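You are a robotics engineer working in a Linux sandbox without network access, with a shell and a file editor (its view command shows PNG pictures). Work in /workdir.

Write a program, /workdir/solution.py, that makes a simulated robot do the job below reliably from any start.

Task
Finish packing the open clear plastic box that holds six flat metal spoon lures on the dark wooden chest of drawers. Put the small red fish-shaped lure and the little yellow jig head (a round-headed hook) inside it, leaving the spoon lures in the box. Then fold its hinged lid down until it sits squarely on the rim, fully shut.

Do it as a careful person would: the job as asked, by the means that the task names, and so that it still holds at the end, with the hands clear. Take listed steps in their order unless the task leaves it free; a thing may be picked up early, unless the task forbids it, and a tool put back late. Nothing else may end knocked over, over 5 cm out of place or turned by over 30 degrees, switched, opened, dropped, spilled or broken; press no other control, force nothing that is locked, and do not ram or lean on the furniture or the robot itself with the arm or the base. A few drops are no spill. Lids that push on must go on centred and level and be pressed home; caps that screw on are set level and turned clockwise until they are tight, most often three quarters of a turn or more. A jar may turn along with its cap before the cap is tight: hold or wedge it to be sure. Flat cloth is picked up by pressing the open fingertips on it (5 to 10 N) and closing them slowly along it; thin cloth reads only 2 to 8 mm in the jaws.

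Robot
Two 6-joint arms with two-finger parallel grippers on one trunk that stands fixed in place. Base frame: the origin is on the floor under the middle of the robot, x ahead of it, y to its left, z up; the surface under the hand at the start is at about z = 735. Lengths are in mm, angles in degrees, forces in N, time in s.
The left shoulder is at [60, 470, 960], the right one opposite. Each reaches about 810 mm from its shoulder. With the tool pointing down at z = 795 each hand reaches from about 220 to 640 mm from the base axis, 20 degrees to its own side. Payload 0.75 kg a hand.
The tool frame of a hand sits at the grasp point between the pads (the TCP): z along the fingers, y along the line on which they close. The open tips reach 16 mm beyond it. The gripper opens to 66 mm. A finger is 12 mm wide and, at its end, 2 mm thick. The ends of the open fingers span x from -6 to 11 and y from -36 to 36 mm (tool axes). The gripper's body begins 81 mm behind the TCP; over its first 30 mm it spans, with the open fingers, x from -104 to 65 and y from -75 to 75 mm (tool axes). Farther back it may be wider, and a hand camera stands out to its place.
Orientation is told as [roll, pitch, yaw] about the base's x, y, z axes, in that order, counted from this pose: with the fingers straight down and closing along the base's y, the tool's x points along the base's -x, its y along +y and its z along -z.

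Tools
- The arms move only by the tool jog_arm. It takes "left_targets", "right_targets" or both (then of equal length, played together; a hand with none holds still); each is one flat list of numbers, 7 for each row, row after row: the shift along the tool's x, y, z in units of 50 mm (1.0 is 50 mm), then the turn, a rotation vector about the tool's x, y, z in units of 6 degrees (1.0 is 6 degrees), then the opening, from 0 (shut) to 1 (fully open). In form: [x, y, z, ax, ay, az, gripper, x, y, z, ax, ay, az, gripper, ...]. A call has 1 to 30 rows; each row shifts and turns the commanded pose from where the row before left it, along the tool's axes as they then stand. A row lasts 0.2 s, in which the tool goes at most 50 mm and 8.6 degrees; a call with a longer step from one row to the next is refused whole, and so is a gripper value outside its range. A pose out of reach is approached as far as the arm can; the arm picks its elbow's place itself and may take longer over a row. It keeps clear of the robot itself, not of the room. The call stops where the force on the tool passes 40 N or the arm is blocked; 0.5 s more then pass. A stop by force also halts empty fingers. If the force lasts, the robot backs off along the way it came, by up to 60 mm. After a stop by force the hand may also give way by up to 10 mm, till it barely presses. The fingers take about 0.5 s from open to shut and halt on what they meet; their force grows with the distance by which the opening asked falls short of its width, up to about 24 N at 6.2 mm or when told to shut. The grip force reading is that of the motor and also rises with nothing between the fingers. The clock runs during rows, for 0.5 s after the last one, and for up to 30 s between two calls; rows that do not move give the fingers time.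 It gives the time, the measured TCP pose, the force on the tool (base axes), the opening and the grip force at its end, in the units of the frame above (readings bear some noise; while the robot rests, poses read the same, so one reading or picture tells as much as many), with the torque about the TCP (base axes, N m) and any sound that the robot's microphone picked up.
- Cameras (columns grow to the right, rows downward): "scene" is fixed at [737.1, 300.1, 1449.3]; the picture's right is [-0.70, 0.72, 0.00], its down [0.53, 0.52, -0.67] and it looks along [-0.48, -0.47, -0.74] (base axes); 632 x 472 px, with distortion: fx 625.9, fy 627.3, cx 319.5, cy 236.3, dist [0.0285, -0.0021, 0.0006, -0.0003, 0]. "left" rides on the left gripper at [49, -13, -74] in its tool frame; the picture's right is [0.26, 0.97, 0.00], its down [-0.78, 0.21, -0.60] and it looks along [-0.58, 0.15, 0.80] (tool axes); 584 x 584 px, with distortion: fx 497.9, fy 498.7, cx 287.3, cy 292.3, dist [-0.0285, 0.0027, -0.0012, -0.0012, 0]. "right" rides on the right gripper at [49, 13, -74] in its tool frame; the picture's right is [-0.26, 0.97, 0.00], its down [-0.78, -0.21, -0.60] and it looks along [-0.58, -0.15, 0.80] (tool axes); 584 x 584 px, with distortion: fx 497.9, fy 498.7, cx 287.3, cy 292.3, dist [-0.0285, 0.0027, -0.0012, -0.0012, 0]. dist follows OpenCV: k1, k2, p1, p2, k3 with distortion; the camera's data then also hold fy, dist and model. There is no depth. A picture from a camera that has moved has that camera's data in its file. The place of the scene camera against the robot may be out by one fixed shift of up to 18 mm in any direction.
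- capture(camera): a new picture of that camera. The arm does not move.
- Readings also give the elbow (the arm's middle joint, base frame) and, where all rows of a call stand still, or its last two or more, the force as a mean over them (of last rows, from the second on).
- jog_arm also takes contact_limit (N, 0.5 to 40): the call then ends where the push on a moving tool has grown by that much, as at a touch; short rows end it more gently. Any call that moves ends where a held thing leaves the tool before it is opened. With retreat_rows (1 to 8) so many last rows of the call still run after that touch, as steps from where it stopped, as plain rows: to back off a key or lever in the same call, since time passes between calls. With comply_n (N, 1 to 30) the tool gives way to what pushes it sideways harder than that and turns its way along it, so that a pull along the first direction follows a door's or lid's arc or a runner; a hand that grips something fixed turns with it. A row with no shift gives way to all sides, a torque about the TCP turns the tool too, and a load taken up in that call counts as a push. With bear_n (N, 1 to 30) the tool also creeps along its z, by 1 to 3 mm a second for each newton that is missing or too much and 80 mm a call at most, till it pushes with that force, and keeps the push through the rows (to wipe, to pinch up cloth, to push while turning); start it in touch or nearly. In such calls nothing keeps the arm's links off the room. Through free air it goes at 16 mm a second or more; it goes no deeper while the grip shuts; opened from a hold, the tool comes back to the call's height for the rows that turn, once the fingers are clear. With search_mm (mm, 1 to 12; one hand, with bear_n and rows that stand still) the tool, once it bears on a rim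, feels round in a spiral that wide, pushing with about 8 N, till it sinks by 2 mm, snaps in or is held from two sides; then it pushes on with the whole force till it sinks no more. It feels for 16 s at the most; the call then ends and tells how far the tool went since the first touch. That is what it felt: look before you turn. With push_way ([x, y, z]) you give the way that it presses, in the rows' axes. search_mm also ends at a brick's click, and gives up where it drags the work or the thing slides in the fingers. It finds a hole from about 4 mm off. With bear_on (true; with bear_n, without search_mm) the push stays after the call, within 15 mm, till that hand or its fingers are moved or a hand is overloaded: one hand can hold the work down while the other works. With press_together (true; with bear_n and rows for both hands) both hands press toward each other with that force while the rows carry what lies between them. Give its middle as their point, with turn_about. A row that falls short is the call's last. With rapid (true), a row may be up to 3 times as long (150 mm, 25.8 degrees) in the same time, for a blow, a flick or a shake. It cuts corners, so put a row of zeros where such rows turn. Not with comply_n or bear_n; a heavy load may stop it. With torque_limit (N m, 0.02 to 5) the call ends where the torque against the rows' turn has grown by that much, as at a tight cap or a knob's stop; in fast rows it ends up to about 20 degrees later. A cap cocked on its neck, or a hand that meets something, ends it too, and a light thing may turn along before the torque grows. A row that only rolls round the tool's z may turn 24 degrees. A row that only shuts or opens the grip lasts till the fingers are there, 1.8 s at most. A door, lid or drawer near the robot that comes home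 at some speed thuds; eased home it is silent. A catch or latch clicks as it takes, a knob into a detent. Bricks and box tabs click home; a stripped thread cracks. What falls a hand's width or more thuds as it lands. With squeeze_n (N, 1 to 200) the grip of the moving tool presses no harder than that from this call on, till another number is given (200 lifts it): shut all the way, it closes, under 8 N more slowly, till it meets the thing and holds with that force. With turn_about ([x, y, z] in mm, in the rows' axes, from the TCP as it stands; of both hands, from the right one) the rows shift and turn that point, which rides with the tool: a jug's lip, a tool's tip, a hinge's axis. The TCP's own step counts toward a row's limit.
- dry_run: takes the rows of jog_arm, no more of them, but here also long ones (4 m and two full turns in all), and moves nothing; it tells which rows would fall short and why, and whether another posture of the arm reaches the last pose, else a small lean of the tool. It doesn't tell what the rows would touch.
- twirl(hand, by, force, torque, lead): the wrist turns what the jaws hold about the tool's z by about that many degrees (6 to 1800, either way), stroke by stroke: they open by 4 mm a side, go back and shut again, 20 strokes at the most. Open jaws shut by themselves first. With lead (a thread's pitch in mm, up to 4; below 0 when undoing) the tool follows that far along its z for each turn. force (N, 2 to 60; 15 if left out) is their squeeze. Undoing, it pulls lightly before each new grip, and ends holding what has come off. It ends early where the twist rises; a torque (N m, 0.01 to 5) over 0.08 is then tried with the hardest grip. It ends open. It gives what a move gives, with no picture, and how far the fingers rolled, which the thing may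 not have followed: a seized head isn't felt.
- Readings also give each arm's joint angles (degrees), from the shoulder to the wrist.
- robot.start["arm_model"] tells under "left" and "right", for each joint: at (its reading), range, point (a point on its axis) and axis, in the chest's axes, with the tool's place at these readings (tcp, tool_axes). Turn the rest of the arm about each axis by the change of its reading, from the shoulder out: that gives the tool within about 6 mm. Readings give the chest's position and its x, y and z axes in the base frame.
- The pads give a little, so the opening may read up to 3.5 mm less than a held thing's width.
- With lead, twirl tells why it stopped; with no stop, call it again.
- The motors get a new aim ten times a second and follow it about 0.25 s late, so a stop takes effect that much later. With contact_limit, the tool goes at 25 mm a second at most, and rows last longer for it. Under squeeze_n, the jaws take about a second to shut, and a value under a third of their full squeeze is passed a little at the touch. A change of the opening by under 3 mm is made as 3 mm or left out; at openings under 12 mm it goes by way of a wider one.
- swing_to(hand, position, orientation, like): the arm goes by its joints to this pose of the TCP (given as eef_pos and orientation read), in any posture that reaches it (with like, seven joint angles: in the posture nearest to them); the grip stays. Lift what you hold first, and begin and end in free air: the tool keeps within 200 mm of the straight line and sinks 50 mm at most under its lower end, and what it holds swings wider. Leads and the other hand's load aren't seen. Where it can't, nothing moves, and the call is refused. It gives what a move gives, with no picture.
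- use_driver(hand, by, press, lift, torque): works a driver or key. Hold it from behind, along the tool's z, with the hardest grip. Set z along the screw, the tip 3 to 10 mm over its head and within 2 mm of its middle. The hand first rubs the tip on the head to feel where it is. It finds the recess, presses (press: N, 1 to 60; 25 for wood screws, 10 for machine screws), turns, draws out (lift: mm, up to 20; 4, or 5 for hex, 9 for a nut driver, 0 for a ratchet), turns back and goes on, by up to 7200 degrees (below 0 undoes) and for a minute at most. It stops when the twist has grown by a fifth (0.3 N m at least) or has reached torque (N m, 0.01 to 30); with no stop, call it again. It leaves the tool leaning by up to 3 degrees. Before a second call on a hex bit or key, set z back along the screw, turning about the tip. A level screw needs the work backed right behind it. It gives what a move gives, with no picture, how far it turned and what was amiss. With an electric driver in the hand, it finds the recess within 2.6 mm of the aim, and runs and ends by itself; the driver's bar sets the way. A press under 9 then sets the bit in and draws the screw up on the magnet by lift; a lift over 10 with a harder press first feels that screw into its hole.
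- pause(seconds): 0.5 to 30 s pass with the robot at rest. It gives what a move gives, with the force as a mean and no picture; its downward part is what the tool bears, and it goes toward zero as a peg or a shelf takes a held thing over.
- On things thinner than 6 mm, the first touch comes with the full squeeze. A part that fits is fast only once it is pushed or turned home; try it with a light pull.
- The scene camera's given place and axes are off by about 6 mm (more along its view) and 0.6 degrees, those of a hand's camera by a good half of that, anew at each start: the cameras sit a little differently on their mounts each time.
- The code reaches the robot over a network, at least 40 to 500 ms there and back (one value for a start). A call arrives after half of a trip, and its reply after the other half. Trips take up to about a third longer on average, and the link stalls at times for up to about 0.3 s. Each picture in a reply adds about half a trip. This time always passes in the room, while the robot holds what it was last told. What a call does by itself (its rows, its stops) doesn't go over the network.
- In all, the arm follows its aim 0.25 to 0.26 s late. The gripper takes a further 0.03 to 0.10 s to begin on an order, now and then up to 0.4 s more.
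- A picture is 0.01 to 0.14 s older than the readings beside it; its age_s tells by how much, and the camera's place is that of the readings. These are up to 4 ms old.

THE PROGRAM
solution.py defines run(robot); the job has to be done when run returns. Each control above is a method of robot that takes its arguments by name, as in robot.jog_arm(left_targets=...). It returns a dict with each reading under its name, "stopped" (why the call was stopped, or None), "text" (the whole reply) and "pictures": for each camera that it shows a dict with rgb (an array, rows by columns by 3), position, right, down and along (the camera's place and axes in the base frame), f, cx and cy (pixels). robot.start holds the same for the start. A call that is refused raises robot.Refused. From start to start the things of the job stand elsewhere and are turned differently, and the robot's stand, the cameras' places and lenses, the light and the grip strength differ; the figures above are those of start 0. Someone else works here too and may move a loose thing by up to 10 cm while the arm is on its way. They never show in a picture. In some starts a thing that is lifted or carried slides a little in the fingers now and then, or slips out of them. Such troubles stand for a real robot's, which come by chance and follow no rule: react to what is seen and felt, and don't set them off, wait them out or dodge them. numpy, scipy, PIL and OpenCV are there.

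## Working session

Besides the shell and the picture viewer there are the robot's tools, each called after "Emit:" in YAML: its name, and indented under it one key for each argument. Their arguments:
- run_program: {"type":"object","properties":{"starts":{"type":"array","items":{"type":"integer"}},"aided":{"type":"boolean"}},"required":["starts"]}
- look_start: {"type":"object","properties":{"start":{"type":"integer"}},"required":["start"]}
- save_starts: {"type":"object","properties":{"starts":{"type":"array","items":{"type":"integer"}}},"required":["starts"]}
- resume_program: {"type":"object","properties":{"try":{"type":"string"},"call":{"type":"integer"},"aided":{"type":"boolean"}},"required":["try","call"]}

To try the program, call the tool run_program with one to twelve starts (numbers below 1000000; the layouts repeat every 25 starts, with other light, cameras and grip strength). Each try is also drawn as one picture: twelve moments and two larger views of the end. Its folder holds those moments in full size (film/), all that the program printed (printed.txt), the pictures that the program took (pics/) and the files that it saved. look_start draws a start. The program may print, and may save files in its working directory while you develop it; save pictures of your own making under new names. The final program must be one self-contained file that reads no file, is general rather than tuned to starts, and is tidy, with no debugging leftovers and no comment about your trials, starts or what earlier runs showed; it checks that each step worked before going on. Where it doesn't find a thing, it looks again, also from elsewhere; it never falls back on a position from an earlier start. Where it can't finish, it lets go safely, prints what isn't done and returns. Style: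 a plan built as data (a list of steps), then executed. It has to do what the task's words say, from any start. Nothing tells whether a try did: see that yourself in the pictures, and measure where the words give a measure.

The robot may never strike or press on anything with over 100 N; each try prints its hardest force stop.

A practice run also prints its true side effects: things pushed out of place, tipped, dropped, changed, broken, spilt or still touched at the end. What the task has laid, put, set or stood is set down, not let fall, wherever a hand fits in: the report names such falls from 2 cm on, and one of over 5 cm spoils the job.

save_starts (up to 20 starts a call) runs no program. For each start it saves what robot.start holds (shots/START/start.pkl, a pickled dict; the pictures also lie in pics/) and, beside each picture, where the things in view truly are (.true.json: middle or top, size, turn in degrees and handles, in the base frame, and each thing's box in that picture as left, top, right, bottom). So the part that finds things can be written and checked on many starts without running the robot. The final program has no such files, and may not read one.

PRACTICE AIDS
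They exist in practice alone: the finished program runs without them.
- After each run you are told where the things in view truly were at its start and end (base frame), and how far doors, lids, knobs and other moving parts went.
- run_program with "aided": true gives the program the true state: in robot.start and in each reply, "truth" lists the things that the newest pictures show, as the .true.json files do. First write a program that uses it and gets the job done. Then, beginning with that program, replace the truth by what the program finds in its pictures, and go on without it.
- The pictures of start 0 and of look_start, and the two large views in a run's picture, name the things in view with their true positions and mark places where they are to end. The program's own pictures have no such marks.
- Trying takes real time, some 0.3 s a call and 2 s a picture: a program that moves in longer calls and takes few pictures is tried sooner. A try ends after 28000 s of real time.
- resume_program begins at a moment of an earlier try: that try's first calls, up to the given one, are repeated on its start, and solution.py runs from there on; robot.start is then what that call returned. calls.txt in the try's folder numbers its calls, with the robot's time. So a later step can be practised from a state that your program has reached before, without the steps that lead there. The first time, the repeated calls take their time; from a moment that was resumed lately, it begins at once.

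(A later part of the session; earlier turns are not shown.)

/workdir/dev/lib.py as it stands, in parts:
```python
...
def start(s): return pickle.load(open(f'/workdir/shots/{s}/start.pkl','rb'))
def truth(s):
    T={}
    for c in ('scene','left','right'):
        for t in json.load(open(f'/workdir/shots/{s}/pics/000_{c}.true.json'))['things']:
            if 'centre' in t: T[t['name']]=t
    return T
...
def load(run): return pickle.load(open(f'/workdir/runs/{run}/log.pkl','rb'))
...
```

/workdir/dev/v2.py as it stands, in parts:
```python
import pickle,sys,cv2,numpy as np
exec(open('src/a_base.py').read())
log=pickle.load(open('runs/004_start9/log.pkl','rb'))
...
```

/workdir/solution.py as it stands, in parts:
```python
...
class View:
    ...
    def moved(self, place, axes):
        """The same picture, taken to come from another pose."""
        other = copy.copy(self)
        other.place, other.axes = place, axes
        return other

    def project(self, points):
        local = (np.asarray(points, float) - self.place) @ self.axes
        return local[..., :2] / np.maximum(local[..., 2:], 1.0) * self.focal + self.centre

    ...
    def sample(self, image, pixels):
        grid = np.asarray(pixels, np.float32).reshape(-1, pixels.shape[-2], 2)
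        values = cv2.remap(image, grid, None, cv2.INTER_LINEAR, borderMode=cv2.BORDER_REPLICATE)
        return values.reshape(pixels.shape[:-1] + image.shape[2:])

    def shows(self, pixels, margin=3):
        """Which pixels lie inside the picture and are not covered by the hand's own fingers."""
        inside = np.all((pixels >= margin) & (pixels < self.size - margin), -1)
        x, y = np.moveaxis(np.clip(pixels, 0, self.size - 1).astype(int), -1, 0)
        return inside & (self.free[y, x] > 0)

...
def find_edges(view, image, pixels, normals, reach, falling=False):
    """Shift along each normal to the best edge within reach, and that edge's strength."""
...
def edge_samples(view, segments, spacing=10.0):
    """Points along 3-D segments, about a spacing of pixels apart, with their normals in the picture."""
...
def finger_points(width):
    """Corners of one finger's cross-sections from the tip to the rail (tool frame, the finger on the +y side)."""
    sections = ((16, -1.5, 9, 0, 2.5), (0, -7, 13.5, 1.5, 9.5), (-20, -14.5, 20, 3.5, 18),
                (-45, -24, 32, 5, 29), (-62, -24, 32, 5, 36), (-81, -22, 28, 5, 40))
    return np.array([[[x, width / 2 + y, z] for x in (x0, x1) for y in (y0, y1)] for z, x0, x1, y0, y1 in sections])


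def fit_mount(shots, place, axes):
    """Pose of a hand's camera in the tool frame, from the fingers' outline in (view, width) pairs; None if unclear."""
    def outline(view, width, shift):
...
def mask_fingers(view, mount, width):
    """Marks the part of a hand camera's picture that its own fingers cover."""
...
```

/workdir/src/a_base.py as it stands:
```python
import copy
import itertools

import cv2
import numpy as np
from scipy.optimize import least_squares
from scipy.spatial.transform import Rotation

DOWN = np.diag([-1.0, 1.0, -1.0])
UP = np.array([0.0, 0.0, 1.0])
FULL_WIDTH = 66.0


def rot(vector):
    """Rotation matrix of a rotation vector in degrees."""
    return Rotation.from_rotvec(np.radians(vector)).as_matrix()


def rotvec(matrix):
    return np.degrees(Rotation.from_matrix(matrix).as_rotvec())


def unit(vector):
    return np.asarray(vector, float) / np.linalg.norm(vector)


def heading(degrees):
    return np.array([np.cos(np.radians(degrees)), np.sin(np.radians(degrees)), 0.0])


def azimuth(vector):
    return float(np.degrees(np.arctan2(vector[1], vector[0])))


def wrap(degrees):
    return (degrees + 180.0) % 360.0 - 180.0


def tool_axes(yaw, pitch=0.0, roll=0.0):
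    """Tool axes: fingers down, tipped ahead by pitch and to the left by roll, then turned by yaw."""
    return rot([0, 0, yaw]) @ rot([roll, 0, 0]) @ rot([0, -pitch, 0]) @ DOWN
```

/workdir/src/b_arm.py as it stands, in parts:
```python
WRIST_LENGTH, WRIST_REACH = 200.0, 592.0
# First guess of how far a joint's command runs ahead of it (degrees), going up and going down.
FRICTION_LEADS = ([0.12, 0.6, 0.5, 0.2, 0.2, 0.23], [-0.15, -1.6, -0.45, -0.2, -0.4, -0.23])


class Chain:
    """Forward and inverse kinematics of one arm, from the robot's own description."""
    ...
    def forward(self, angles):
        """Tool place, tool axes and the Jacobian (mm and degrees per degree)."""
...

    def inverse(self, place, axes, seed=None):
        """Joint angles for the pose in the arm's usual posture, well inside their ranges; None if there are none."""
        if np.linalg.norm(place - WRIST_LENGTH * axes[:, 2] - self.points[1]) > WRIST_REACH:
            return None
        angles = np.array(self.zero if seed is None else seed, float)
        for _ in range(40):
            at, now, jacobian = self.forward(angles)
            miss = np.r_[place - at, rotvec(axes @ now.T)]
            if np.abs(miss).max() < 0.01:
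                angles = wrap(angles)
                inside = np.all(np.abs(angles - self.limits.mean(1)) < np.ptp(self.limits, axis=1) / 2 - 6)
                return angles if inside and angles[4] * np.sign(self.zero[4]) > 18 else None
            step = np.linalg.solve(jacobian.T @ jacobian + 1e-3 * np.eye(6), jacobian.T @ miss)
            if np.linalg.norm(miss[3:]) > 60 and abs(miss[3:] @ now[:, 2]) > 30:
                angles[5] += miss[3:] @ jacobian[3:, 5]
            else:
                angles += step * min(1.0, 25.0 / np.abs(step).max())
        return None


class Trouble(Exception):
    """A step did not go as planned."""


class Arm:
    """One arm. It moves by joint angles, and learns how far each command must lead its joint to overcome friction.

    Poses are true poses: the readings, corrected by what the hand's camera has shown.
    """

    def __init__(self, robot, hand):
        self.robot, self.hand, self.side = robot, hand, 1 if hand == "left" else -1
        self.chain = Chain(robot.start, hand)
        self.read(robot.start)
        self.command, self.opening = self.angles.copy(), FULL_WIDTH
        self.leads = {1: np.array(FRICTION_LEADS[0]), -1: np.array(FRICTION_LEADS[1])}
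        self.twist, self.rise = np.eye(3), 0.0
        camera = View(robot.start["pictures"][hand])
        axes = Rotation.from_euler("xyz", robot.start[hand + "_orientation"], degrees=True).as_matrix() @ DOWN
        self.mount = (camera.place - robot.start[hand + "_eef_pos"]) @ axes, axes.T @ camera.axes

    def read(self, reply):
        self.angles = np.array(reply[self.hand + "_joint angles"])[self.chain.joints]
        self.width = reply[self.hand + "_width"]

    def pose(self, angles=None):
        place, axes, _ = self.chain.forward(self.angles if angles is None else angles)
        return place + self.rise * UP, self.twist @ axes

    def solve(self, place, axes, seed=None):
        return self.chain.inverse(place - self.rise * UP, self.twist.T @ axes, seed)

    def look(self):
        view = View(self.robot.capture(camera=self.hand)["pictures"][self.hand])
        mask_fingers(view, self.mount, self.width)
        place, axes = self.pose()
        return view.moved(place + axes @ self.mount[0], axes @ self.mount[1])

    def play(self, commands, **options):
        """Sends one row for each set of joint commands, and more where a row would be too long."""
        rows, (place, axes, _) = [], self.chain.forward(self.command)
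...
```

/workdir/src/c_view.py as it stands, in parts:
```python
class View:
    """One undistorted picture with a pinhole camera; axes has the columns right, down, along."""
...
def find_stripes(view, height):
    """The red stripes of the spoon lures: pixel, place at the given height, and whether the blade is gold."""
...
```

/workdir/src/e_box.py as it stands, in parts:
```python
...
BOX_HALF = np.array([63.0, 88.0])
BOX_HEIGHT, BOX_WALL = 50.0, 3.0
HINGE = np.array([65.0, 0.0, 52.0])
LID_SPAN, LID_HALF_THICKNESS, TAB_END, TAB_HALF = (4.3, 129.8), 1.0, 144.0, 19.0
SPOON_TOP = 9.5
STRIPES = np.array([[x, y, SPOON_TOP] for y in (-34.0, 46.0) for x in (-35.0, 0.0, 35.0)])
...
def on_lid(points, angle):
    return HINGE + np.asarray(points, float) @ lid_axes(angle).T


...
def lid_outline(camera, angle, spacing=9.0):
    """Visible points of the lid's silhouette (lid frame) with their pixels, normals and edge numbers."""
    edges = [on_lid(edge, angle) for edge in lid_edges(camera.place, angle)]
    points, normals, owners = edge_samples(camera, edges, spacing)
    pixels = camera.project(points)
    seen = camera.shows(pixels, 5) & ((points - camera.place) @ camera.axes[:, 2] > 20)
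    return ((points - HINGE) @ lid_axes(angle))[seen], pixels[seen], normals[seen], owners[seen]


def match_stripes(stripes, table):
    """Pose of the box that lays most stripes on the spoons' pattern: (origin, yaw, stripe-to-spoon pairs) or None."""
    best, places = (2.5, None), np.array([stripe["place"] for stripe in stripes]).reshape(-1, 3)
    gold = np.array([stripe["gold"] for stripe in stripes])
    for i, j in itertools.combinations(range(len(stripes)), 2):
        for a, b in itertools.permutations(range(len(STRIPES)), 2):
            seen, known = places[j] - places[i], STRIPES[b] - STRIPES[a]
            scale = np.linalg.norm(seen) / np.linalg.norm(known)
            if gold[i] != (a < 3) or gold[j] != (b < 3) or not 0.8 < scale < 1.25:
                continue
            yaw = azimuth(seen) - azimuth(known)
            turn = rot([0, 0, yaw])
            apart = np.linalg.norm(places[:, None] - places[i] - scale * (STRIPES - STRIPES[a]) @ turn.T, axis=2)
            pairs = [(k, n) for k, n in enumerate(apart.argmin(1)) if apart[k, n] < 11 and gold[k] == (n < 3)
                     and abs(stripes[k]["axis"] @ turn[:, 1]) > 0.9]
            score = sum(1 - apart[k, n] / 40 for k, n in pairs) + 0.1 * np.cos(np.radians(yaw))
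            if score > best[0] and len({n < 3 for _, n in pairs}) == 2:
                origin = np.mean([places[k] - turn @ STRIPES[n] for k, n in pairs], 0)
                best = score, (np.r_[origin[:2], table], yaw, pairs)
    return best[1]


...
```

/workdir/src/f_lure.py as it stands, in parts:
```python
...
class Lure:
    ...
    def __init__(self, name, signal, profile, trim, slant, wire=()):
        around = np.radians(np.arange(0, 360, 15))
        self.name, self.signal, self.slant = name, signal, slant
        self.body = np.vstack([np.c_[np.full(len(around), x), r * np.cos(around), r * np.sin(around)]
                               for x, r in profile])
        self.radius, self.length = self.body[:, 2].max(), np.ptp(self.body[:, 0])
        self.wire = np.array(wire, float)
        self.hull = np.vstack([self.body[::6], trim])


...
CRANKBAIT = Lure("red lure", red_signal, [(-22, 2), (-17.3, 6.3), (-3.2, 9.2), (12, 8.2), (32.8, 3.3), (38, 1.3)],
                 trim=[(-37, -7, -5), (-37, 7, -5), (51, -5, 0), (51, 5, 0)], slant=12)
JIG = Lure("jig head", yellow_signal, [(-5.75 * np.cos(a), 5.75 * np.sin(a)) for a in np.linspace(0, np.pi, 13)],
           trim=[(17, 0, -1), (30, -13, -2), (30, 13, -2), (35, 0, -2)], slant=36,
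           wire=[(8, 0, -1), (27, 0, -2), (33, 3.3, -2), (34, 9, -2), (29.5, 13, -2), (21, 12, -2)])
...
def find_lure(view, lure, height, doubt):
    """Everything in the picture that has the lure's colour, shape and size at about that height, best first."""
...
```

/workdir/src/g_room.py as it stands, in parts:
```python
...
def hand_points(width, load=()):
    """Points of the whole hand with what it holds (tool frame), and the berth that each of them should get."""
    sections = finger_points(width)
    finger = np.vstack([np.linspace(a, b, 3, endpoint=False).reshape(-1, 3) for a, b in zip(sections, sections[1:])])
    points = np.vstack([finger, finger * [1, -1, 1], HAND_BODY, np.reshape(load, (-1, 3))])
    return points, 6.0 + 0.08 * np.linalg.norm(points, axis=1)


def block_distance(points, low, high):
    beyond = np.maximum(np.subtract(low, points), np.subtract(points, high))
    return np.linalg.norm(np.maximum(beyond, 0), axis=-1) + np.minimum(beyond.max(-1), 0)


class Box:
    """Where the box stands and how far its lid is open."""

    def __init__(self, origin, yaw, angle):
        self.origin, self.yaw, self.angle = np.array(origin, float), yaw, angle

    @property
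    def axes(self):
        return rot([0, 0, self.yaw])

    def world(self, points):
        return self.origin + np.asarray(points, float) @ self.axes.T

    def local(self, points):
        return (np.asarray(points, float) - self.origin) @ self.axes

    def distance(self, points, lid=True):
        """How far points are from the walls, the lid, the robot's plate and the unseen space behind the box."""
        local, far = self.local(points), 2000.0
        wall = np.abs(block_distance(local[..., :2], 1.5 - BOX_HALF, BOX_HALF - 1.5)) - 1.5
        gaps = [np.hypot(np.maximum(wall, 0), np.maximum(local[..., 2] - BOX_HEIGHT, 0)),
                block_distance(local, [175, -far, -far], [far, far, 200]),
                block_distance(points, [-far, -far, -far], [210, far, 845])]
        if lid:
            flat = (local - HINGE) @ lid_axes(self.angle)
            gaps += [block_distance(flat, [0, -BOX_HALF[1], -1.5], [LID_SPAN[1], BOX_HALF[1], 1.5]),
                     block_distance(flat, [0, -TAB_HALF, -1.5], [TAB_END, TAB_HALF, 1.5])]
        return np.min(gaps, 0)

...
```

Emit:
run_program:
  starts: [0,3]
  aided: true

```text
start 0: the program ran to its end; ended at 61 s after 43 calls; force stops 0; side effects: none; picture: runs/007_start0/film.png
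truly, at the start (base frame, mm): red crankbait middle [444.0, 38.0, 744.0], turned -15.0 degrees; clear lure box top [485.0, -90.0, 738.0], turned -80.0 degrees; yellow jig head middle [414.0, -236.0, 744.0], turned -132.0 degrees; clear lure box lid middle [561.0, -77.0, 853.0], turned to 100.0 degrees (shut 0.0, open 110.0); line counter middle [480.0, -270.0, 754.0], turned 20.0 degrees; gold spoon lure middle [458.0, -136.0, 741.0], turned -80.0 degrees; silver spoon lure middle [443.0, -57.0, 741.0], turned -79.0 degrees; clear lure box middle [485.0, -90.0, 760.0], turned -80.0 degrees; gold spoon lure middle [492.0, -129.0, 741.0], turned -77.0 degrees; fishing magazine middle [470.0, -305.0, 737.0], turned -3.0 degrees; silver spoon lure middle [478.0, -50.0, 741.0], turned -81.0 degrees; gold spoon lure middle [526.0, -123.0, 741.0], turned -81.0 degrees; silver spoon lure middle [513.0, -44.0, 741.0], turned -83.0 degrees; lip balm middle [523.0, -344.0, 747.0], turned -114.0 degrees; split shot tin lid middle [610.0, 65.0, 761.0], turned 0.0 degrees; split shot tin middle [610.0, 65.0, 750.0], turned 0.0 degrees
truly, at the end (base frame, mm): red crankbait middle [444.0, 38.0, 744.0], turned -15.0 degrees; yellow jig head middle [414.0, -236.0, 744.0], turned -132.0 degrees; clear lure box lid middle [484.0, -88.0, 787.0], turned to -0.0 degrees (shut 0.0, open 110.0); gold spoon lure middle [459.0, -133.0, 741.0], turned -80.0 degrees; silver spoon lure middle [445.0, -55.0, 741.0], turned -79.0 degrees; clear lure box middle [486.0, -88.0, 760.0], turned -80.0 degrees; line counter middle [480.0, -270.0, 754.0], turned 20.0 degrees; fishing magazine middle [470.0, -305.0, 737.0], turned -3.0 degrees; lip balm middle [523.0, -344.0, 747.0], turned -114.0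 degrees; split shot tin lid middle [610.0, 65.0, 761.0], turned 0.0 degrees; camping lantern power button middle [661.0, 23.0, 791.0], slid to -0.0 (shut 0.0, open 3.0); camping lantern middle [700.0, 45.0, 836.0], turned -60.0 degrees; boar skull middle [719.0, -197.0, 822.0], turned -62.0 degrees; red owl figurine middle [700.0, -350.0, 782.0], turned -55.0 degrees; yellow cap middle [451.0, -512.0, 774.0], turned -62.0 degrees; black spinning reel crank middle [798.0, -31.0, 801.0], turned to 0.5 degrees (shut 0.0, open 360.0)
truly, parts that move: clear lure box lid turns from 0 (shut) to 110 (open) degrees: 100 at the start, -0 to 100 on the way, -0 at the end; black spinning reel crank turns from 0 (shut) to 360 (open) degrees: 0.5 at the start, 0.5 to 0.5 on the way, 0.5 at the end; top chest drawer slides from 0 (shut) to 285 (open) mm: 0 at the start, 0 to 0 on the way, 0 at the end; camping lantern power button slides from 0 (shut) to 3 (open) mm: -0 at the start, -0 to -0 on the way, -0 at the end
60 55.2 ([485.0, -90.0, 760.0], -80.0) [  9.8 -41.  151.5] [ 0.2 -3.1  0.3 -0.  -0.3  0.1] [26.4, 19.8, 1.0] []
30 2.6 ([485.0, -90.0, 760.0], -80.0) [-31.3 -19.2 113.5] [ 0.2 -2.8  0.3 -0.1 -0.4  0.1] [18.1, 15.5, -1.5] []
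10 2.6 ([485.0, -90.0, 760.0], -80.0) [-44.1  -6.1  72.8] [ 0.2 -0.4  0.2 -0.3 -0.2  0.2] [2.2, 1.4, 5.3] []
4 2.3 ([485.0, -90.0, 760.0], -80.0) [-43.7  -3.3  63.2] [ 0.3 -0.2 -0.4  0.  -0.5  0.1] [-9.9, -11.1, 6.5] []
57 1.8 ([485.0, -89.0, 760.0], -80.0) [-42.1  -0.7  62.7] [ 0.5  0.   0.2  0.5 -0.5  0.1] [4.2, 0.6, 11.6] []
54 1.6 ([486.0, -89.0, 760.0], -80.0) [-41.5  -0.2  62.7] [ 0.5  0.3  0.3  0.5 -0.6 -0. ] [4.1, 0.5, 14.0] []
51 0.7 ([486.0, -88.0, 760.0], -80.0) [-41.4   1.   60.4] [ 0.4  0.4  0.3  0.5 -0.5 -0. ] [2.1, -1.4, 13.8] []
48 -0.0 ([486.0, -88.0, 760.0], -80.0) [-40.8   1.5  59.5] [ 0.4  0.6  0.3  0.5 -0.5 -0.1] [1.4, -3.4, 15.9] ['heard: click']
up -0.0 ([486.0, -88.0, 760.0], -80.0) [-37.3   2.6 147.1] [-0.  -2.7 -0.3 -0.   0.1  0.2] [6.6, 7.7, -4.5] []

start 3: the program ran to its end; ended at 270 s after 178 calls; force stops 0; side effects: none; picture: runs/007_start3/film.png
truly, at the start (base frame, mm): red crankbait middle [404.0, 53.0, 744.0], turned 5.0 degrees; clear lure box top [385.0, -90.0, 738.0], turned -80.0 degrees; yellow jig head middle [313.0, -278.0, 744.0], turned -123.0 degrees; clear lure box lid middle [461.0, -77.0, 853.0], turned to 100.0 degrees (shut 0.0, open 110.0); silver spoon lure middle [343.0, -57.0, 741.0], turned -79.0 degrees; silver spoon lure middle [378.0, -50.0, 741.0], turned -81.0 degrees; clear lure box middle [385.0, -90.0, 760.0], turned -80.0 degrees; silver spoon lure middle [413.0, -44.0, 741.0], turned -83.0 degrees; split shot tin lid middle [510.0, 65.0, 761.0], turned 0.0 degrees; gold spoon lure middle [358.0, -136.0, 741.0], turned -80.0 degrees; split shot tin middle [510.0, 65.0, 750.0], turned 0.0 degrees; gold spoon lure middle [392.0, -129.0, 741.0], turned -77.0 degrees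; camping lantern power button middle [561.0, 23.0, 791.0], slid to -0.0 (shut 0.0, open 3.0); gold spoon lure middle [426.0, -123.0, 741.0], turned -81.0 degrees; camping lantern middle [600.0, 45.0, 836.0], turned -60.0 degrees; line counter middle [380.0, -270.0, 754.0], turned 20.0 degrees
truly, at the end (base frame, mm): red crankbait middle [404.0, 53.0, 744.0], turned 5.0 degrees; yellow jig head middle [313.0, -278.0, 744.0], turned -123.0 degrees; clear lure box lid middle [384.0, -88.0, 787.0], turned to -0.0 degrees (shut 0.0, open 110.0); gold spoon lure middle [358.0, -134.0, 741.0], turned -80.0 degrees; silver spoon lure middle [344.0, -55.0, 741.0], turned -79.0 degrees; clear lure box middle [386.0, -88.0, 760.0], turned -80.0 degrees; gold spoon lure middle [392.0, -127.0, 741.0], turned -77.0 degrees; gold spoon lure middle [426.0, -121.0, 741.0], turned -82.0 degrees; line counter middle [380.0, -270.0, 754.0], turned 20.0 degrees; fishing magazine middle [370.0, -305.0, 737.0], turned -3.0 degrees; lip balm middle [423.0, -344.0, 747.0], turned -114.0 degrees; split shot tin lid middle [510.0, 65.0, 761.0], turned 0.0 degrees; split shot tin middle [510.0, 65.0, 750.0], turned 0.0 degrees; camping lantern power button middle [561.0, 23.0, 791.0], slid to -0.0 (shut 0.0, open 3.0); camping lantern middle [600.0, 45.0, 836.0], turned -60.0 degrees; boar skull middle [619.0, -197.0, 822.0], turned -62.0 degrees
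truly, parts that move: clear lure box lid turns from 0 (shut) to 110 (open) degrees: 100 at the start, 0 to 100 on the way, -0 at the end; camping lantern power button slides from 0 (shut) to 3 (open) mm: -0 at the start, -0 to -0 on the way, -0 at the end; black spinning reel crank turns from 0 (shut) to 360 (open) degrees: 0.5 at the start, 0.5 to 0.5 on the way, 0.5 at the end; top chest drawer slides from 0 (shut) to 285 (open) mm: 0 at the start, 0 to 0 on the way, 0 at the end
60 57.7 ([385.0, -90.0, 760.0], -80.0) [ 11.5 -36.9 152.9] [ 0.2 -2.6  0.  -0.1 -0.2  0.3] [15.2, 15.3, -0.5] []
30 2.5 ([385.0, -90.0, 760.0], -80.0) [-30.4 -19.6 113. ] [ 0.3 -0.3  0.  -0.2 -0.   0.6] [2.2, 1.6, 7.0] []
10 2.5 ([385.0, -90.0, 760.0], -80.0) [-43.9  -6.4  73. ] [ 0.3 -0.3  0.1 -0.1 -0.2  0.4] [3.0, 2.9, 5.9] []
4 1.9 ([385.0, -90.0, 760.0], -80.0) [-42.9  -2.2  64.8] [ 0.4  0.1 -0.4 -0.  -0.3  0.1] [-6.0, -9.7, 7.3] []
57 0.0 ([385.0, -89.0, 760.0], -80.0) [-43.5  -1.5  60.3] [ 0.8  0.4 -0.2  0.1 -0.3  0.4] [2.4, -3.8, 10.9] ['heard: click']
54 -0.0 ([385.0, -89.0, 760.0], -80.0) [-43.   -1.4  60.3] [ 0.8  0.7 -0.1  0.2 -0.6  0.5] [0.6, -3.0, 17.5] []
51 -0.0 ([385.0, -89.0, 760.0], -80.0) [-42.4  -0.9  60.3] [ 0.8  1.  -0.1  0.1 -0.8  0.5] [0.7, -5.0, 20.7] []
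48 -0.0 ([386.0, -88.0, 760.0], -80.0) [-42.5   0.3  60.2] [ 0.7  1.4 -0.   0.1 -0.9  0.6] [-2.9, -8.2, 24.1] []
up -0.0 ([386.0, -88.0, 760.0], -80.0) [-39.    0.6 147.5] [-0.2 -2.5 -0.4  0.1 -0.  -0.1] [-1.5, -0.3, -7.5] []
```

```bash
cd /workdir; python - <<'E'
exec(open('/workdir/dev/lib.py').read())
log=load('007_start3')
print([ (e['r'].get('heard')) for e in log if 'heard' in e['r']])
Q=lambda e: np.array(e['r']['left_joint angles'])[[0,1,3,4,5,6]]
for j in (1,2,4,5):
    E=[e for e in log if e.get('tag')=='stair%d'%j]
    c0=E[0]['arms']['left']['cmd'][j]
    print(j,'cmd',' '.join('%5.2f'%(e['arms']['left']['cmd'][j]-c0) for e in E))
    print(j,'q  ',' '.join('%5.2f'%(Q(e)[j]-c0) for e in E))
    print('   others std',np.std([Q(e) for e in E],0), np.ptp([Q(e) for e in E],axis=0))
for n in (1,3,10):
    print(n)
    for e in log:
        if e.get('tag')=='ramp%d'%n: print('  ',np.round(e['arms']['left']['cmd']-Q(e),2))
for e in log:
    if e.get('tag')=='still': print(Q(e),e['r']['left_eef_pos'])
print(log[20]['r']['left_joint angles'])
E
```

```text
['click']
1 cmd  0.00  0.25  0.50  0.75  1.00  1.25  1.50  1.75  2.00  2.25  2.00  1.75  1.50  1.25  1.00  0.75  0.50  0.25  0.00 -0.25 -0.50 -0.75 -1.00 -1.25 -1.50 -1.75
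1 q    0.15  0.25  0.85  1.05  1.35  1.55  2.15  2.15  2.25  2.75  2.75  2.75  2.85  2.85  2.85  2.75  2.75  2.75  2.65  2.35  2.25  1.85  1.85  1.45  1.35  0.95
   others std [0.07 0.82 0.12 0.11 0.19 0.17] [0.3 2.7 0.4 0.4 0.6 0.6]
2 cmd  0.00  0.15  0.30  0.45  0.60  0.75  0.90  1.05  1.20  1.35  1.20  1.05  0.90  0.75  0.60  0.45  0.30  0.15  0.00 -0.15 -0.30 -0.45 -0.60 -0.75 -0.90 -1.05
2 q    0.05  0.25  0.35  0.45  0.75  0.75  1.15  1.25  1.25  1.25  1.25  1.25  1.25  1.25  0.85  0.85  0.75  0.75  0.65  0.25  0.25  0.05 -0.05 -0.35 -0.45 -0.45
   others std [0.03 0.21 0.56 0.11 0.1  0.07] [0.1 0.7 1.7 0.3 0.4 0.2]
4 cmd  0.00  0.12  0.24  0.36  0.48  0.60  0.72  0.84  0.96  1.08  0.96  0.84  0.72  0.60  0.48  0.36  0.24  0.12  0.00 -0.12 -0.24 -0.36 -0.48 -0.60 -0.72 -0.84
4 q   -0.06 -0.06 -0.06  0.14  0.24  0.24  0.24  0.74  0.74  0.74  0.74  0.84  0.84  1.04  1.04  0.74  0.64  0.64  0.64  0.54 -0.26 -0.26 -0.26 -0.26 -0.26 -0.26
   others std [0.03 0.1  0.2  0.07 0.45 0.16] [0.1 0.3 0.5 0.3 1.3 0.6]
5 cmd  0.00  0.12  0.24  0.36  0.48  0.60  0.72  0.84  0.96  1.08  0.96  0.84  0.72  0.60  0.48  0.36  0.24  0.12  0.00 -0.12 -0.24 -0.36 -0.48 -0.60 -0.72 -0.84
5 q   -0.06 -0.06 -0.06  0.24  0.34  0.34  0.34  0.64  0.64  0.64  0.64  0.64  0.64  0.64  0.64  0.24  0.24  0.24  0.24 -0.16 -0.16 -0.16 -0.36 -0.36 -0.76 -0.76
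   others std [0.   0.08 0.19 0.04 0.25 0.42] [0.  0.2 0.5 0.1 0.7 1.4]
1
   [ 0.15 -0.5   0.4   0.01  0.12  0.12]
   [-0.15 -0.5   0.5   0.21  0.12 -0.28]
   [-0.05 -0.6   0.8   0.11 -0.08  0.12]
   [-0.55 -2.9  -0.1  -0.09 -0.58 -0.48]
   [-0.25 -2.5  -0.7  -0.29 -0.28 -0.08]
   [-0.15 -2.9  -0.5  -0.09 -0.38 -0.08]
   [ 0.15 -0.2  -0.1   0.21  0.62  0.22]
   [-0.25 -2.2  -1.5  -0.09  0.22 -0.18]
3
   [ 0.15 -0.2  -0.2   0.11  0.52  0.32]
   [ 0.25 -0.1  -0.5   0.21  0.62  0.32]
   [ 0.25 -0.2  -0.1   0.11  0.52  0.32]
   [-0.15 -2.8  -0.4   0.01 -0.18 -0.18]
   [-0.25 -2.8  -0.5  -0.09 -0.38 -0.28]
   [-0.25 -2.9  -0.7  -0.19 -0.28 -0.28]
   [ 0.15 -0.6   0.4   0.01 -0.08  0.32]
   [-0.05 -2.7  -0.7  -0.09 -0.08  0.22]
10
   [ 0.15 -0.4   0.    0.01  0.52  0.32]
   [ 0.25 -0.1  -0.5   0.11  0.42  0.22]
   [ 0.25 -0.2   0.    0.01  0.42  0.02]
   [-0.15 -2.7  -0.4   0.11 -0.28 -0.08]
   [-0.25 -2.6  -0.6   0.11  0.02 -0.08]
   [-0.25 -2.6  -0.7   0.01 -0.08 -0.28]
   [ 0.15 -0.2  -0.2   0.21  0.42  0.12]
   [-0.15 -2.8  -0.5   0.11 -0.28 -0.08]
[46.2 33.8 80.4 -0.6 65.8 15.2] [400.5, 117.6, 853.2]
[46.2 33.8 80.3 -0.6 65.8 15.2] [400.9, 117.4, 853.7]
[46.2 33.8 80.3 -0.6 65.8 15.2] [400.9, 117.2, 854.3]
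[46.2 33.7 80.3 -0.6 65.8 15.2] [401.2, 117.1, 854.8]
[46.0, 33.9, 0.0, 81.1, -0.5, 66.2, 16.1]
```

```bash
cd /workdir; python - <<'E'
exec(open('/workdir/dev/lib.py').read())
out=[]
for s in range(40):
    st=start(s); c=np.array(truth(s)['clear lure box']['centre'])
    row=[]
    for cam in('scene','left','right'):
        v=View(st['pictures'][cam]); S=find_stripes(v,744.5); m=match_stripes(S,735)
        if m is None: row.append('%-22s'%'-'); continue
        o,y,P=m
        A=np.array([S[k]['place'][:2] for k,n in P]); B=STRIPES[[n for k,n in P],:2]; A-=A.mean(0); B=B-B.mean(0)
        y2=np.degrees(np.angle(np.sum((A@[1,1j])*np.conj(B@[1,1j]))))
        row.append('%d %4d %4d %5.1f %5.1f'%(len(P),*(o-c)[:2],y-10,y2-10))
    print(s,' | '.join(row))
E
```

```text
0 4    8   -7   0.9   0.7 | -                      | 5   -4  -11   2.3   2.4
1 6    2   11 -359.4   0.4 | 5   -7    3   1.8   2.2 | 6   19  -11  -1.7  -1.7
2 6    1   -2   0.6   0.2 | -                      | -                     
3 -                      | 4   13   16  -3.6  -2.9 | 6   19  -41   0.1   0.6
4 5  -12   12  -0.4  -0.3 | -                      | -                     
5 -                      | -                      | 5   -4   19  -2.8  -2.8
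6 -                      | -                      | 6  -19   -6   1.0   1.2
7 6   18    0  -0.5   0.0 | 5    2   20  -1.2  -1.3 | 5  -12    1  -1.9  -1.6
8 6   21   -7   0.3  -0.2 | -                      | -                     
9 4   -9  -12  -0.1  -0.2 | -                      | -                     
10 6   -9   -6   0.3   0.7 | -                      | 5   -3  -24  -6.4  -6.1
11 5   -7    6  -0.4  -0.8 | 5   -6   -3  -1.9  -2.3 | -                     
12 6    8   -4  -0.4   0.0 | -                      | 5   -9  -14  -1.7  -1.2
13 6  -10   25   1.1   1.2 | 4  -28  -10  -2.1  -1.7 | 6   -9  -26   3.3   3.4
14 4    0  -12   0.1  -0.0 | -                      | -                     
15 -                      | -                      | 4  -13    6   3.4   2.8
16 -                      | -                      | -                     
17 5    6   20  -0.2  -0.1 | 4  -13    0  -3.6  -3.3 | -                     
18 6  -11  -16  -0.0  -0.1 | -                      | 5   -6   27   2.8   2.4
19 6    1   10   0.1   0.2 | 5   10    4   0.6   0.6 | -                     
20 6    4   24  -0.3   0.1 | -                      | 6    0   -4   3.1   2.8
21 -                      | 4  -12   25   4.3   4.3 | 6  -14  -14   1.2   0.8
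22 6    6   -3  -0.3  -0.5 | 5   -2   25   0.2   0.3 | 4  -20  -10  -1.7  -1.4
23 6    0  -20 -359.3   0.4 | -                      | 6  -16   -3  -0.5  -0.2
24 -                      | 5   -1   11  -0.8  -1.4 | -                     
25 6   -8    3  -0.3   0.2 | -                      | -                     
26 -                      | 4   -7    2   1.9   2.4 | 3   47   -6  -2.3  -2.0
27 6   14  -14   1.4   1.2 | -                      | 4   -2   -7  -1.2  -0.9
28 4  -11  -13   0.9   0.7 | 5   15   22  -3.8  -3.6 | -                     
29 4   -4    7   0.1   0.1 | -                      | -                     
30 6    0   22   0.1   0.4 | 5    4    0  -1.1  -0.7 | -                     
31 6  -11    7   0.5   0.2 | -                      | -                     
32 6   14   -6   0.7   0.4 | 4    0   18  -0.8  -0.3 | -                     
33 6   -2    5   0.9   0.4 | -                      | 6   -4  -19  -0.9  -0.7
34 -                      | -                      | -                     
35 5   24   -6   1.5   1.0 | -                      | 3    1  -15  -5.7  -6.1
36 -                      | 6    0    1  -2.2  -2.1 | 5  -20   25  -4.8  -4.1
37 6    1    0   0.1   0.1 | 4    0   -5  -0.5  -0.5 | 6  -14  -24  -1.2  -0.9
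38 6    1   17  -0.1  -0.6 | 5  -28   -8  -2.0  -1.2 | 5  -11  -23   2.9   2.9
39 6  -12   17   0.9   0.2 | -                      | -                     
```

```bash
cd /workdir; python - <<'E'
s=open('src/a_base.py').read()
s=s.replace("FULL_WIDTH = 66.0","FULL_WIDTH = 66.0\nTABLE = 735.0")
open('src/a_base.py','w').write(s)

s=open('src/b_arm.py').read()
i=s.index('class Trouble')
s=s[:i]+'''class Trouble(Exception):
    """A step did not go as planned."""


class Arm:
    """One arm, moved by joint angles. Its poses are the readings as corrected by what its camera has shown."""

    def __init__(self, robot, hand):
        self.robot, self.hand, self.side = robot, hand, 1 if hand == "left" else -1
        self.chain = Chain(robot.start, hand)
        self.shoulder = self.chain.points[1]
        self.heard = []
        self.read(robot.start)
        self.command, self.opening, self.in_step = self.angles, FULL_WIDTH, False
        self.learned = {1: np.zeros(6), -1: np.zeros(6)}
        self.twist, self.rise = np.eye(3), 0.0
        self.load = np.zeros((0, 3))
        camera = View(robot.start["pictures"][hand])
        axes = Rotation.from_euler("xyz", robot.start[hand + "_orientation"], degrees=True).as_matrix() @ DOWN
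        self.mount = (camera.place - robot.start[hand + "_eef_pos"]) @ axes, axes.T @ camera.axes

    def read(self, reply):
        self.readings = reply[self.hand + "_joint angles"]
        self.angles = np.array(self.readings)[self.chain.joints]
        self.width, self.force = reply[self.hand + "_width"], np.array(reply[self.hand + "_force"])
        if reply.get("heard"):
            self.heard.append(str(reply["heard"]))

    def pose(self, angles=None):
        place, axes, _ = self.chain.forward(self.angles if angles is None else angles)
        return place + self.rise * UP, self.twist @ axes

    def solve(self, place, axes):
        return self.chain.inverse(place - self.rise * UP, self.twist.T @ axes)

    def look(self):
        view = View(self.robot.capture(camera=self.hand)["pictures"][self.hand])
        mask_fingers(view, self.mount, self.width)
        place, axes = self.pose()
        return view.moved(place + axes @ self.mount[0], axes @ self.mount[1])

    def sag(self, angles):
        """How far the joints hang below their commands; at the shoulder that grows with the reach."""
        place, axes, _ = self.chain.forward(angles)
        reach = np.linalg.norm((place - WRIST_LENGTH * axes[:, 2] - self.shoulder)[:2])
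        return np.array([0, min(1.5, (reach - 130) / 235), 0.3, 0, 0, 0])

    def lead(self, angles, ways):
        """How far the commands must run ahead of joints that move the given ways."""
        return ways * FRICTION - self.sag(angles) + np.where(ways > 0, self.learned[1], self.learned[-1])

    def play(self, commands):
        """Sends one row for each set of joint commands, and more where a row would be too long."""
        rows, (place, axes, _) = [], self.chain.forward(self.command)
        for command in commands:
            goal, goal_axes, _ = self.chain.forward(command)
            shift, turn = goal - place, rotvec(axes.T @ goal_axes)
            count = int(max(np.linalg.norm(shift) / 48, np.linalg.norm(turn) / 8.4)) + 1
            for _ in range(count):
                rows.append(np.r_[shift @ axes / count / 50, turn / count / 6, self.opening / FULL_WIDTH])
                axes = axes @ rot(turn / count)
            place, self.command = goal, command
        for first in range(0, len(rows), 30):
            reply = self.robot.jog_arm(**{self.hand + "_targets": np.ravel(rows[first:first + 30]).tolist()})
            self.read(reply)
            if reply["stopped"]:
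                self.command, self.in_step = self.angles - self.sag(self.angles), False
                raise Trouble(f"the {self.hand} arm stopped: {reply['stopped']}")

    def travel(self, goals, stride=30.0, learn=True):
        """Goes through joint goals, a stride (mm) to a row and slower at the end."""
        commands, here, lead, ways = [], self.angles, self.command - self.angles, np.zeros(6)
        for number, goal in enumerate(goals, 1):
            moving = np.abs(goal - here) > 0.5 * FRICTION.clip(0.2, 0.3)
            goal, ways = np.where(moving, goal, here), np.where(moving, np.sign(goal - here), ways)
            (a, a_axes), (b, b_axes) = self.pose(here), self.pose(goal)
            count = int(max(np.linalg.norm(b - a), 4 * np.linalg.norm(rotvec(a_axes.T @ b_axes))) / stride) + 1
            shares = np.arange(1, count + 1) / count
            if number == len(goals) and np.linalg.norm(b - a) > 8:
                shares = np.r_[shares[:-1], 1 - 0.35 / count, 1 - 0.1 / count, 1]
            for angles in here + np.outer(shares, goal - here):
                lead = np.where(moving, self.lead(angles, ways), lead)
                commands.append(angles + lead)
            here = goal
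        self.play(commands + commands[-1:])
        for way in (1, -1) if learn and self.in_step else ():
            self.learned[way] = np.clip(self.learned[way] + 0.5 * (ways == way) * (here - self.angles), -1.0, 1.0)

    def settle(self, goal, tolerance, stride=20.0, tries=4):
        """Goes to a joint goal and corrects until the tool is within the tolerance (mm)."""
        for _ in range(tries):
            if np.linalg.norm(self.pose()[0] - self.pose(goal)[0]) < tolerance and np.abs(goal - self.angles).max() < 1.5:
                break
            self.travel([goal], stride)

    def set_jaws(self, opening):
        self.opening = opening
        self.play([self.command] * 4)

    def take_over(self):
        """Gives the arm a known command, which it lacks at the start and after a stop. Needs free air."""
        self.command = self.angles - self.sag(self.angles)
        place, axes, _ = self.chain.forward(self.command)
        orientation = Rotation.from_matrix(axes @ DOWN).as_euler("xyz", degrees=True)
        self.read(self.robot.swing_to(hand=self.hand, position=place.tolist(), orientation=orientation.tolist(),
                                      like=list(self.readings)))
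        self.in_step = True
'''
s=s.replace('''# First guess of how far a joint's command runs ahead of it (degrees), going up and going down.
FRICTION_LEADS = ([0.12, 0.6, 0.5, 0.2, 0.2, 0.23], [-0.15, -1.6, -0.45, -0.2, -0.4, -0.23])
''','''FRICTION = np.array([0.17, 1.2, 0.4, 0.12, 0.28, 0.2])  # degrees by which a moving joint trails its command
''')
s=s.replace("def inverse(self, place, axes, seed=None):","def inverse(self, place, axes):").replace("np.array(self.zero if seed is None else seed, float)","self.zero.copy()")
open('src/b_arm.py','w').write(s)

s=open('src/e_box.py').read()
i=s.index('def match_stripes')
s=s[:i]+'''def find_spoons(view):
    """Place and heading of the box as its spoons give them, with the spoons (box frame) and their pixels; or None."""
    stripes = find_stripes(view, TABLE + SPOON_TOP)
    places = np.array([stripe["place"] for stripe in stripes]).reshape(-1, 3)
    gold, best = [stripe["gold"] for stripe in stripes], (2.5, None)
    for i, j in itertools.combinations(range(len(stripes)), 2):
        for a, b in itertools.permutations(range(len(STRIPES)), 2):
            seen, known = places[j] - places[i], STRIPES[b] - STRIPES[a]
            scale = np.linalg.norm(seen) / np.linalg.norm(known)
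            if gold[i] != (a < 3) or gold[j] != (b < 3) or not 0.8 < scale < 1.25:
                continue
            turn = rot([0, 0, azimuth(seen) - azimuth(known)])
            apart = np.linalg.norm(places[:, None] - places[i] - scale * (STRIPES - STRIPES[a]) @ turn.T, axis=2)
            pairs = [(k, n) for k, n in enumerate(apart.argmin(1)) if apart[k, n] < 11 and gold[k] == (n < 3)
                     and abs(stripes[k]["axis"] @ turn[:, 1]) > 0.9]
            score = sum(1 - apart[k, n] / 40 for k, n in pairs)
            if score > best[0] and len({n < 3 for _, n in pairs}) == 2:
                best = score, pairs
    if best[1] is None:
        return None
    seen, spoons = places[[k for k, _ in best[1]]], STRIPES[[n for _, n in best[1]]]
    yaw = np.angle(np.vdot((spoons - spoons.mean(0)) @ [1, 1j, 0], (seen - seen.mean(0)) @ [1, 1j, 0]), deg=True)
    origin = seen.mean(0) - rot([0, 0, yaw]) @ spoons.mean(0)
    return dict(origin=origin, yaw=yaw, spoons=spoons, pixels=view.project(seen))


def fit_box(view, guess, angles, doubt):
    """The camera's pose in the box's frame and the lid's angle, from the lid's outline and any spoons in the guess.

    doubt: how far the guess may be off, sideways and in height (mm), in tilt and in heading (degrees).
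    """
    turn = rot([0, 0, guess["yaw"]])
    place, axes = (view.place - guess["origin"]) @ turn, turn.T @ view.axes
    pixel_mm = np.linalg.norm(place) / view.focal[0]

    def camera(x):
        return view.moved(place + x[:3], rot(x[3:6]) @ axes)

    def spoon_misses(x):
        return np.r_[(camera(x).project(guess["spoons"]) - guess["pixels"]).ravel() / (0.5 + 0.3 / pixel_mm),
                     x[:6] / np.array(doubt)[[0, 0, 1, 2, 2, 3]]]

    x = least_squares(spoon_misses, np.zeros(6), loss="soft_l1").x
    image = np.sqrt(view.rgb)

    def support(angle):
        _, pixels, normals = lid_outline(camera(x), angle)
        return np.minimum(find_edges(view, image, pixels, normals, 4)[1], 0.8).sum() if len(pixels) else 0.0

    angle = max(angles, key=support)
    x = np.r_[x, angle]
    for reach in (10, 6, 3):
        points, pixels, normals = lid_outline(camera(x), x[6])
        if len(points) < 8:
            return None
        offset, strength = find_edges(view, image, pixels, normals, reach)
        targets, weight = pixels + normals * offset[:, None], np.minimum(strength / 0.5, 1) * (strength > 0.1)

        def edge_misses(x):
            return ((camera(x).project(on_lid(points, x[6])) - targets) * normals).sum(1)

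        x = least_squares(lambda x: np.r_[spoon_misses(x), edge_misses(x) * weight / 1.5, (x[6] - angle) / 5], x,
                          loss="cauchy").x
    share = np.mean((np.abs(edge_misses(x)) < 1.5) & (weight > 0))
    return dict(camera=camera(x), angle=float(x[6]), share=share) if share > 0.6 else None
'''
s=s.replace('''    """Visible points of the lid's silhouette (lid frame) with their pixels, normals and edge numbers."""''','''    """Visible points of the lid's silhouette (lid frame) with their pixels and normals."""''')
s=s.replace("points, normals, owners = edge_samples(camera, edges, spacing)","points, normals, _ = edge_samples(camera, edges, spacing)").replace("pixels[seen], normals[seen], owners[seen]","pixels[seen], normals[seen]")
open('src/e_box.py','w').write(s)

s=open('src/g_room.py').read()
s=s.replace('''    """Where the box stands and how far its lid is open."""

    def __init__(self, origin, yaw, angle):
        self.origin, self.yaw, self.angle = np.array(origin, float), yaw, angle
''','''    """Where the box stands, how far its lid is open, and the outlines of the lures that were seen in it."""

    def __init__(self, origin, yaw, angle):
        self.origin, self.yaw, self.angle, self.packed = np.array(origin, float), yaw, angle, {}
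''')
s=s.replace('''        if lid:
''','''        gaps += [block_distance(local, outline.min(0), outline.max(0)) for outline in self.packed.values()]
        if lid:
''').replace("the walls, the lid, the robot's plate","the walls, lid and lures, the robot's plate")
open('src/g_room.py','w').write(s)
E
cat >> src/f_lure.py <<'E'


def find_clutter(view, place):
    """Spots round a lure on green paper where something else shows, each with a weight; dark grey counts most."""
    span = np.arange(-60, 60.1, 2.0)
    spots = place + np.stack(np.meshgrid(span, span, [0.0]), -1)[:, :, 0]
    pixels = view.project(spots)
    r, g, b = cv2.split(view.sample(view.rgb, pixels))
    green, shown = g / (r + b + 10), view.shows(pixels)
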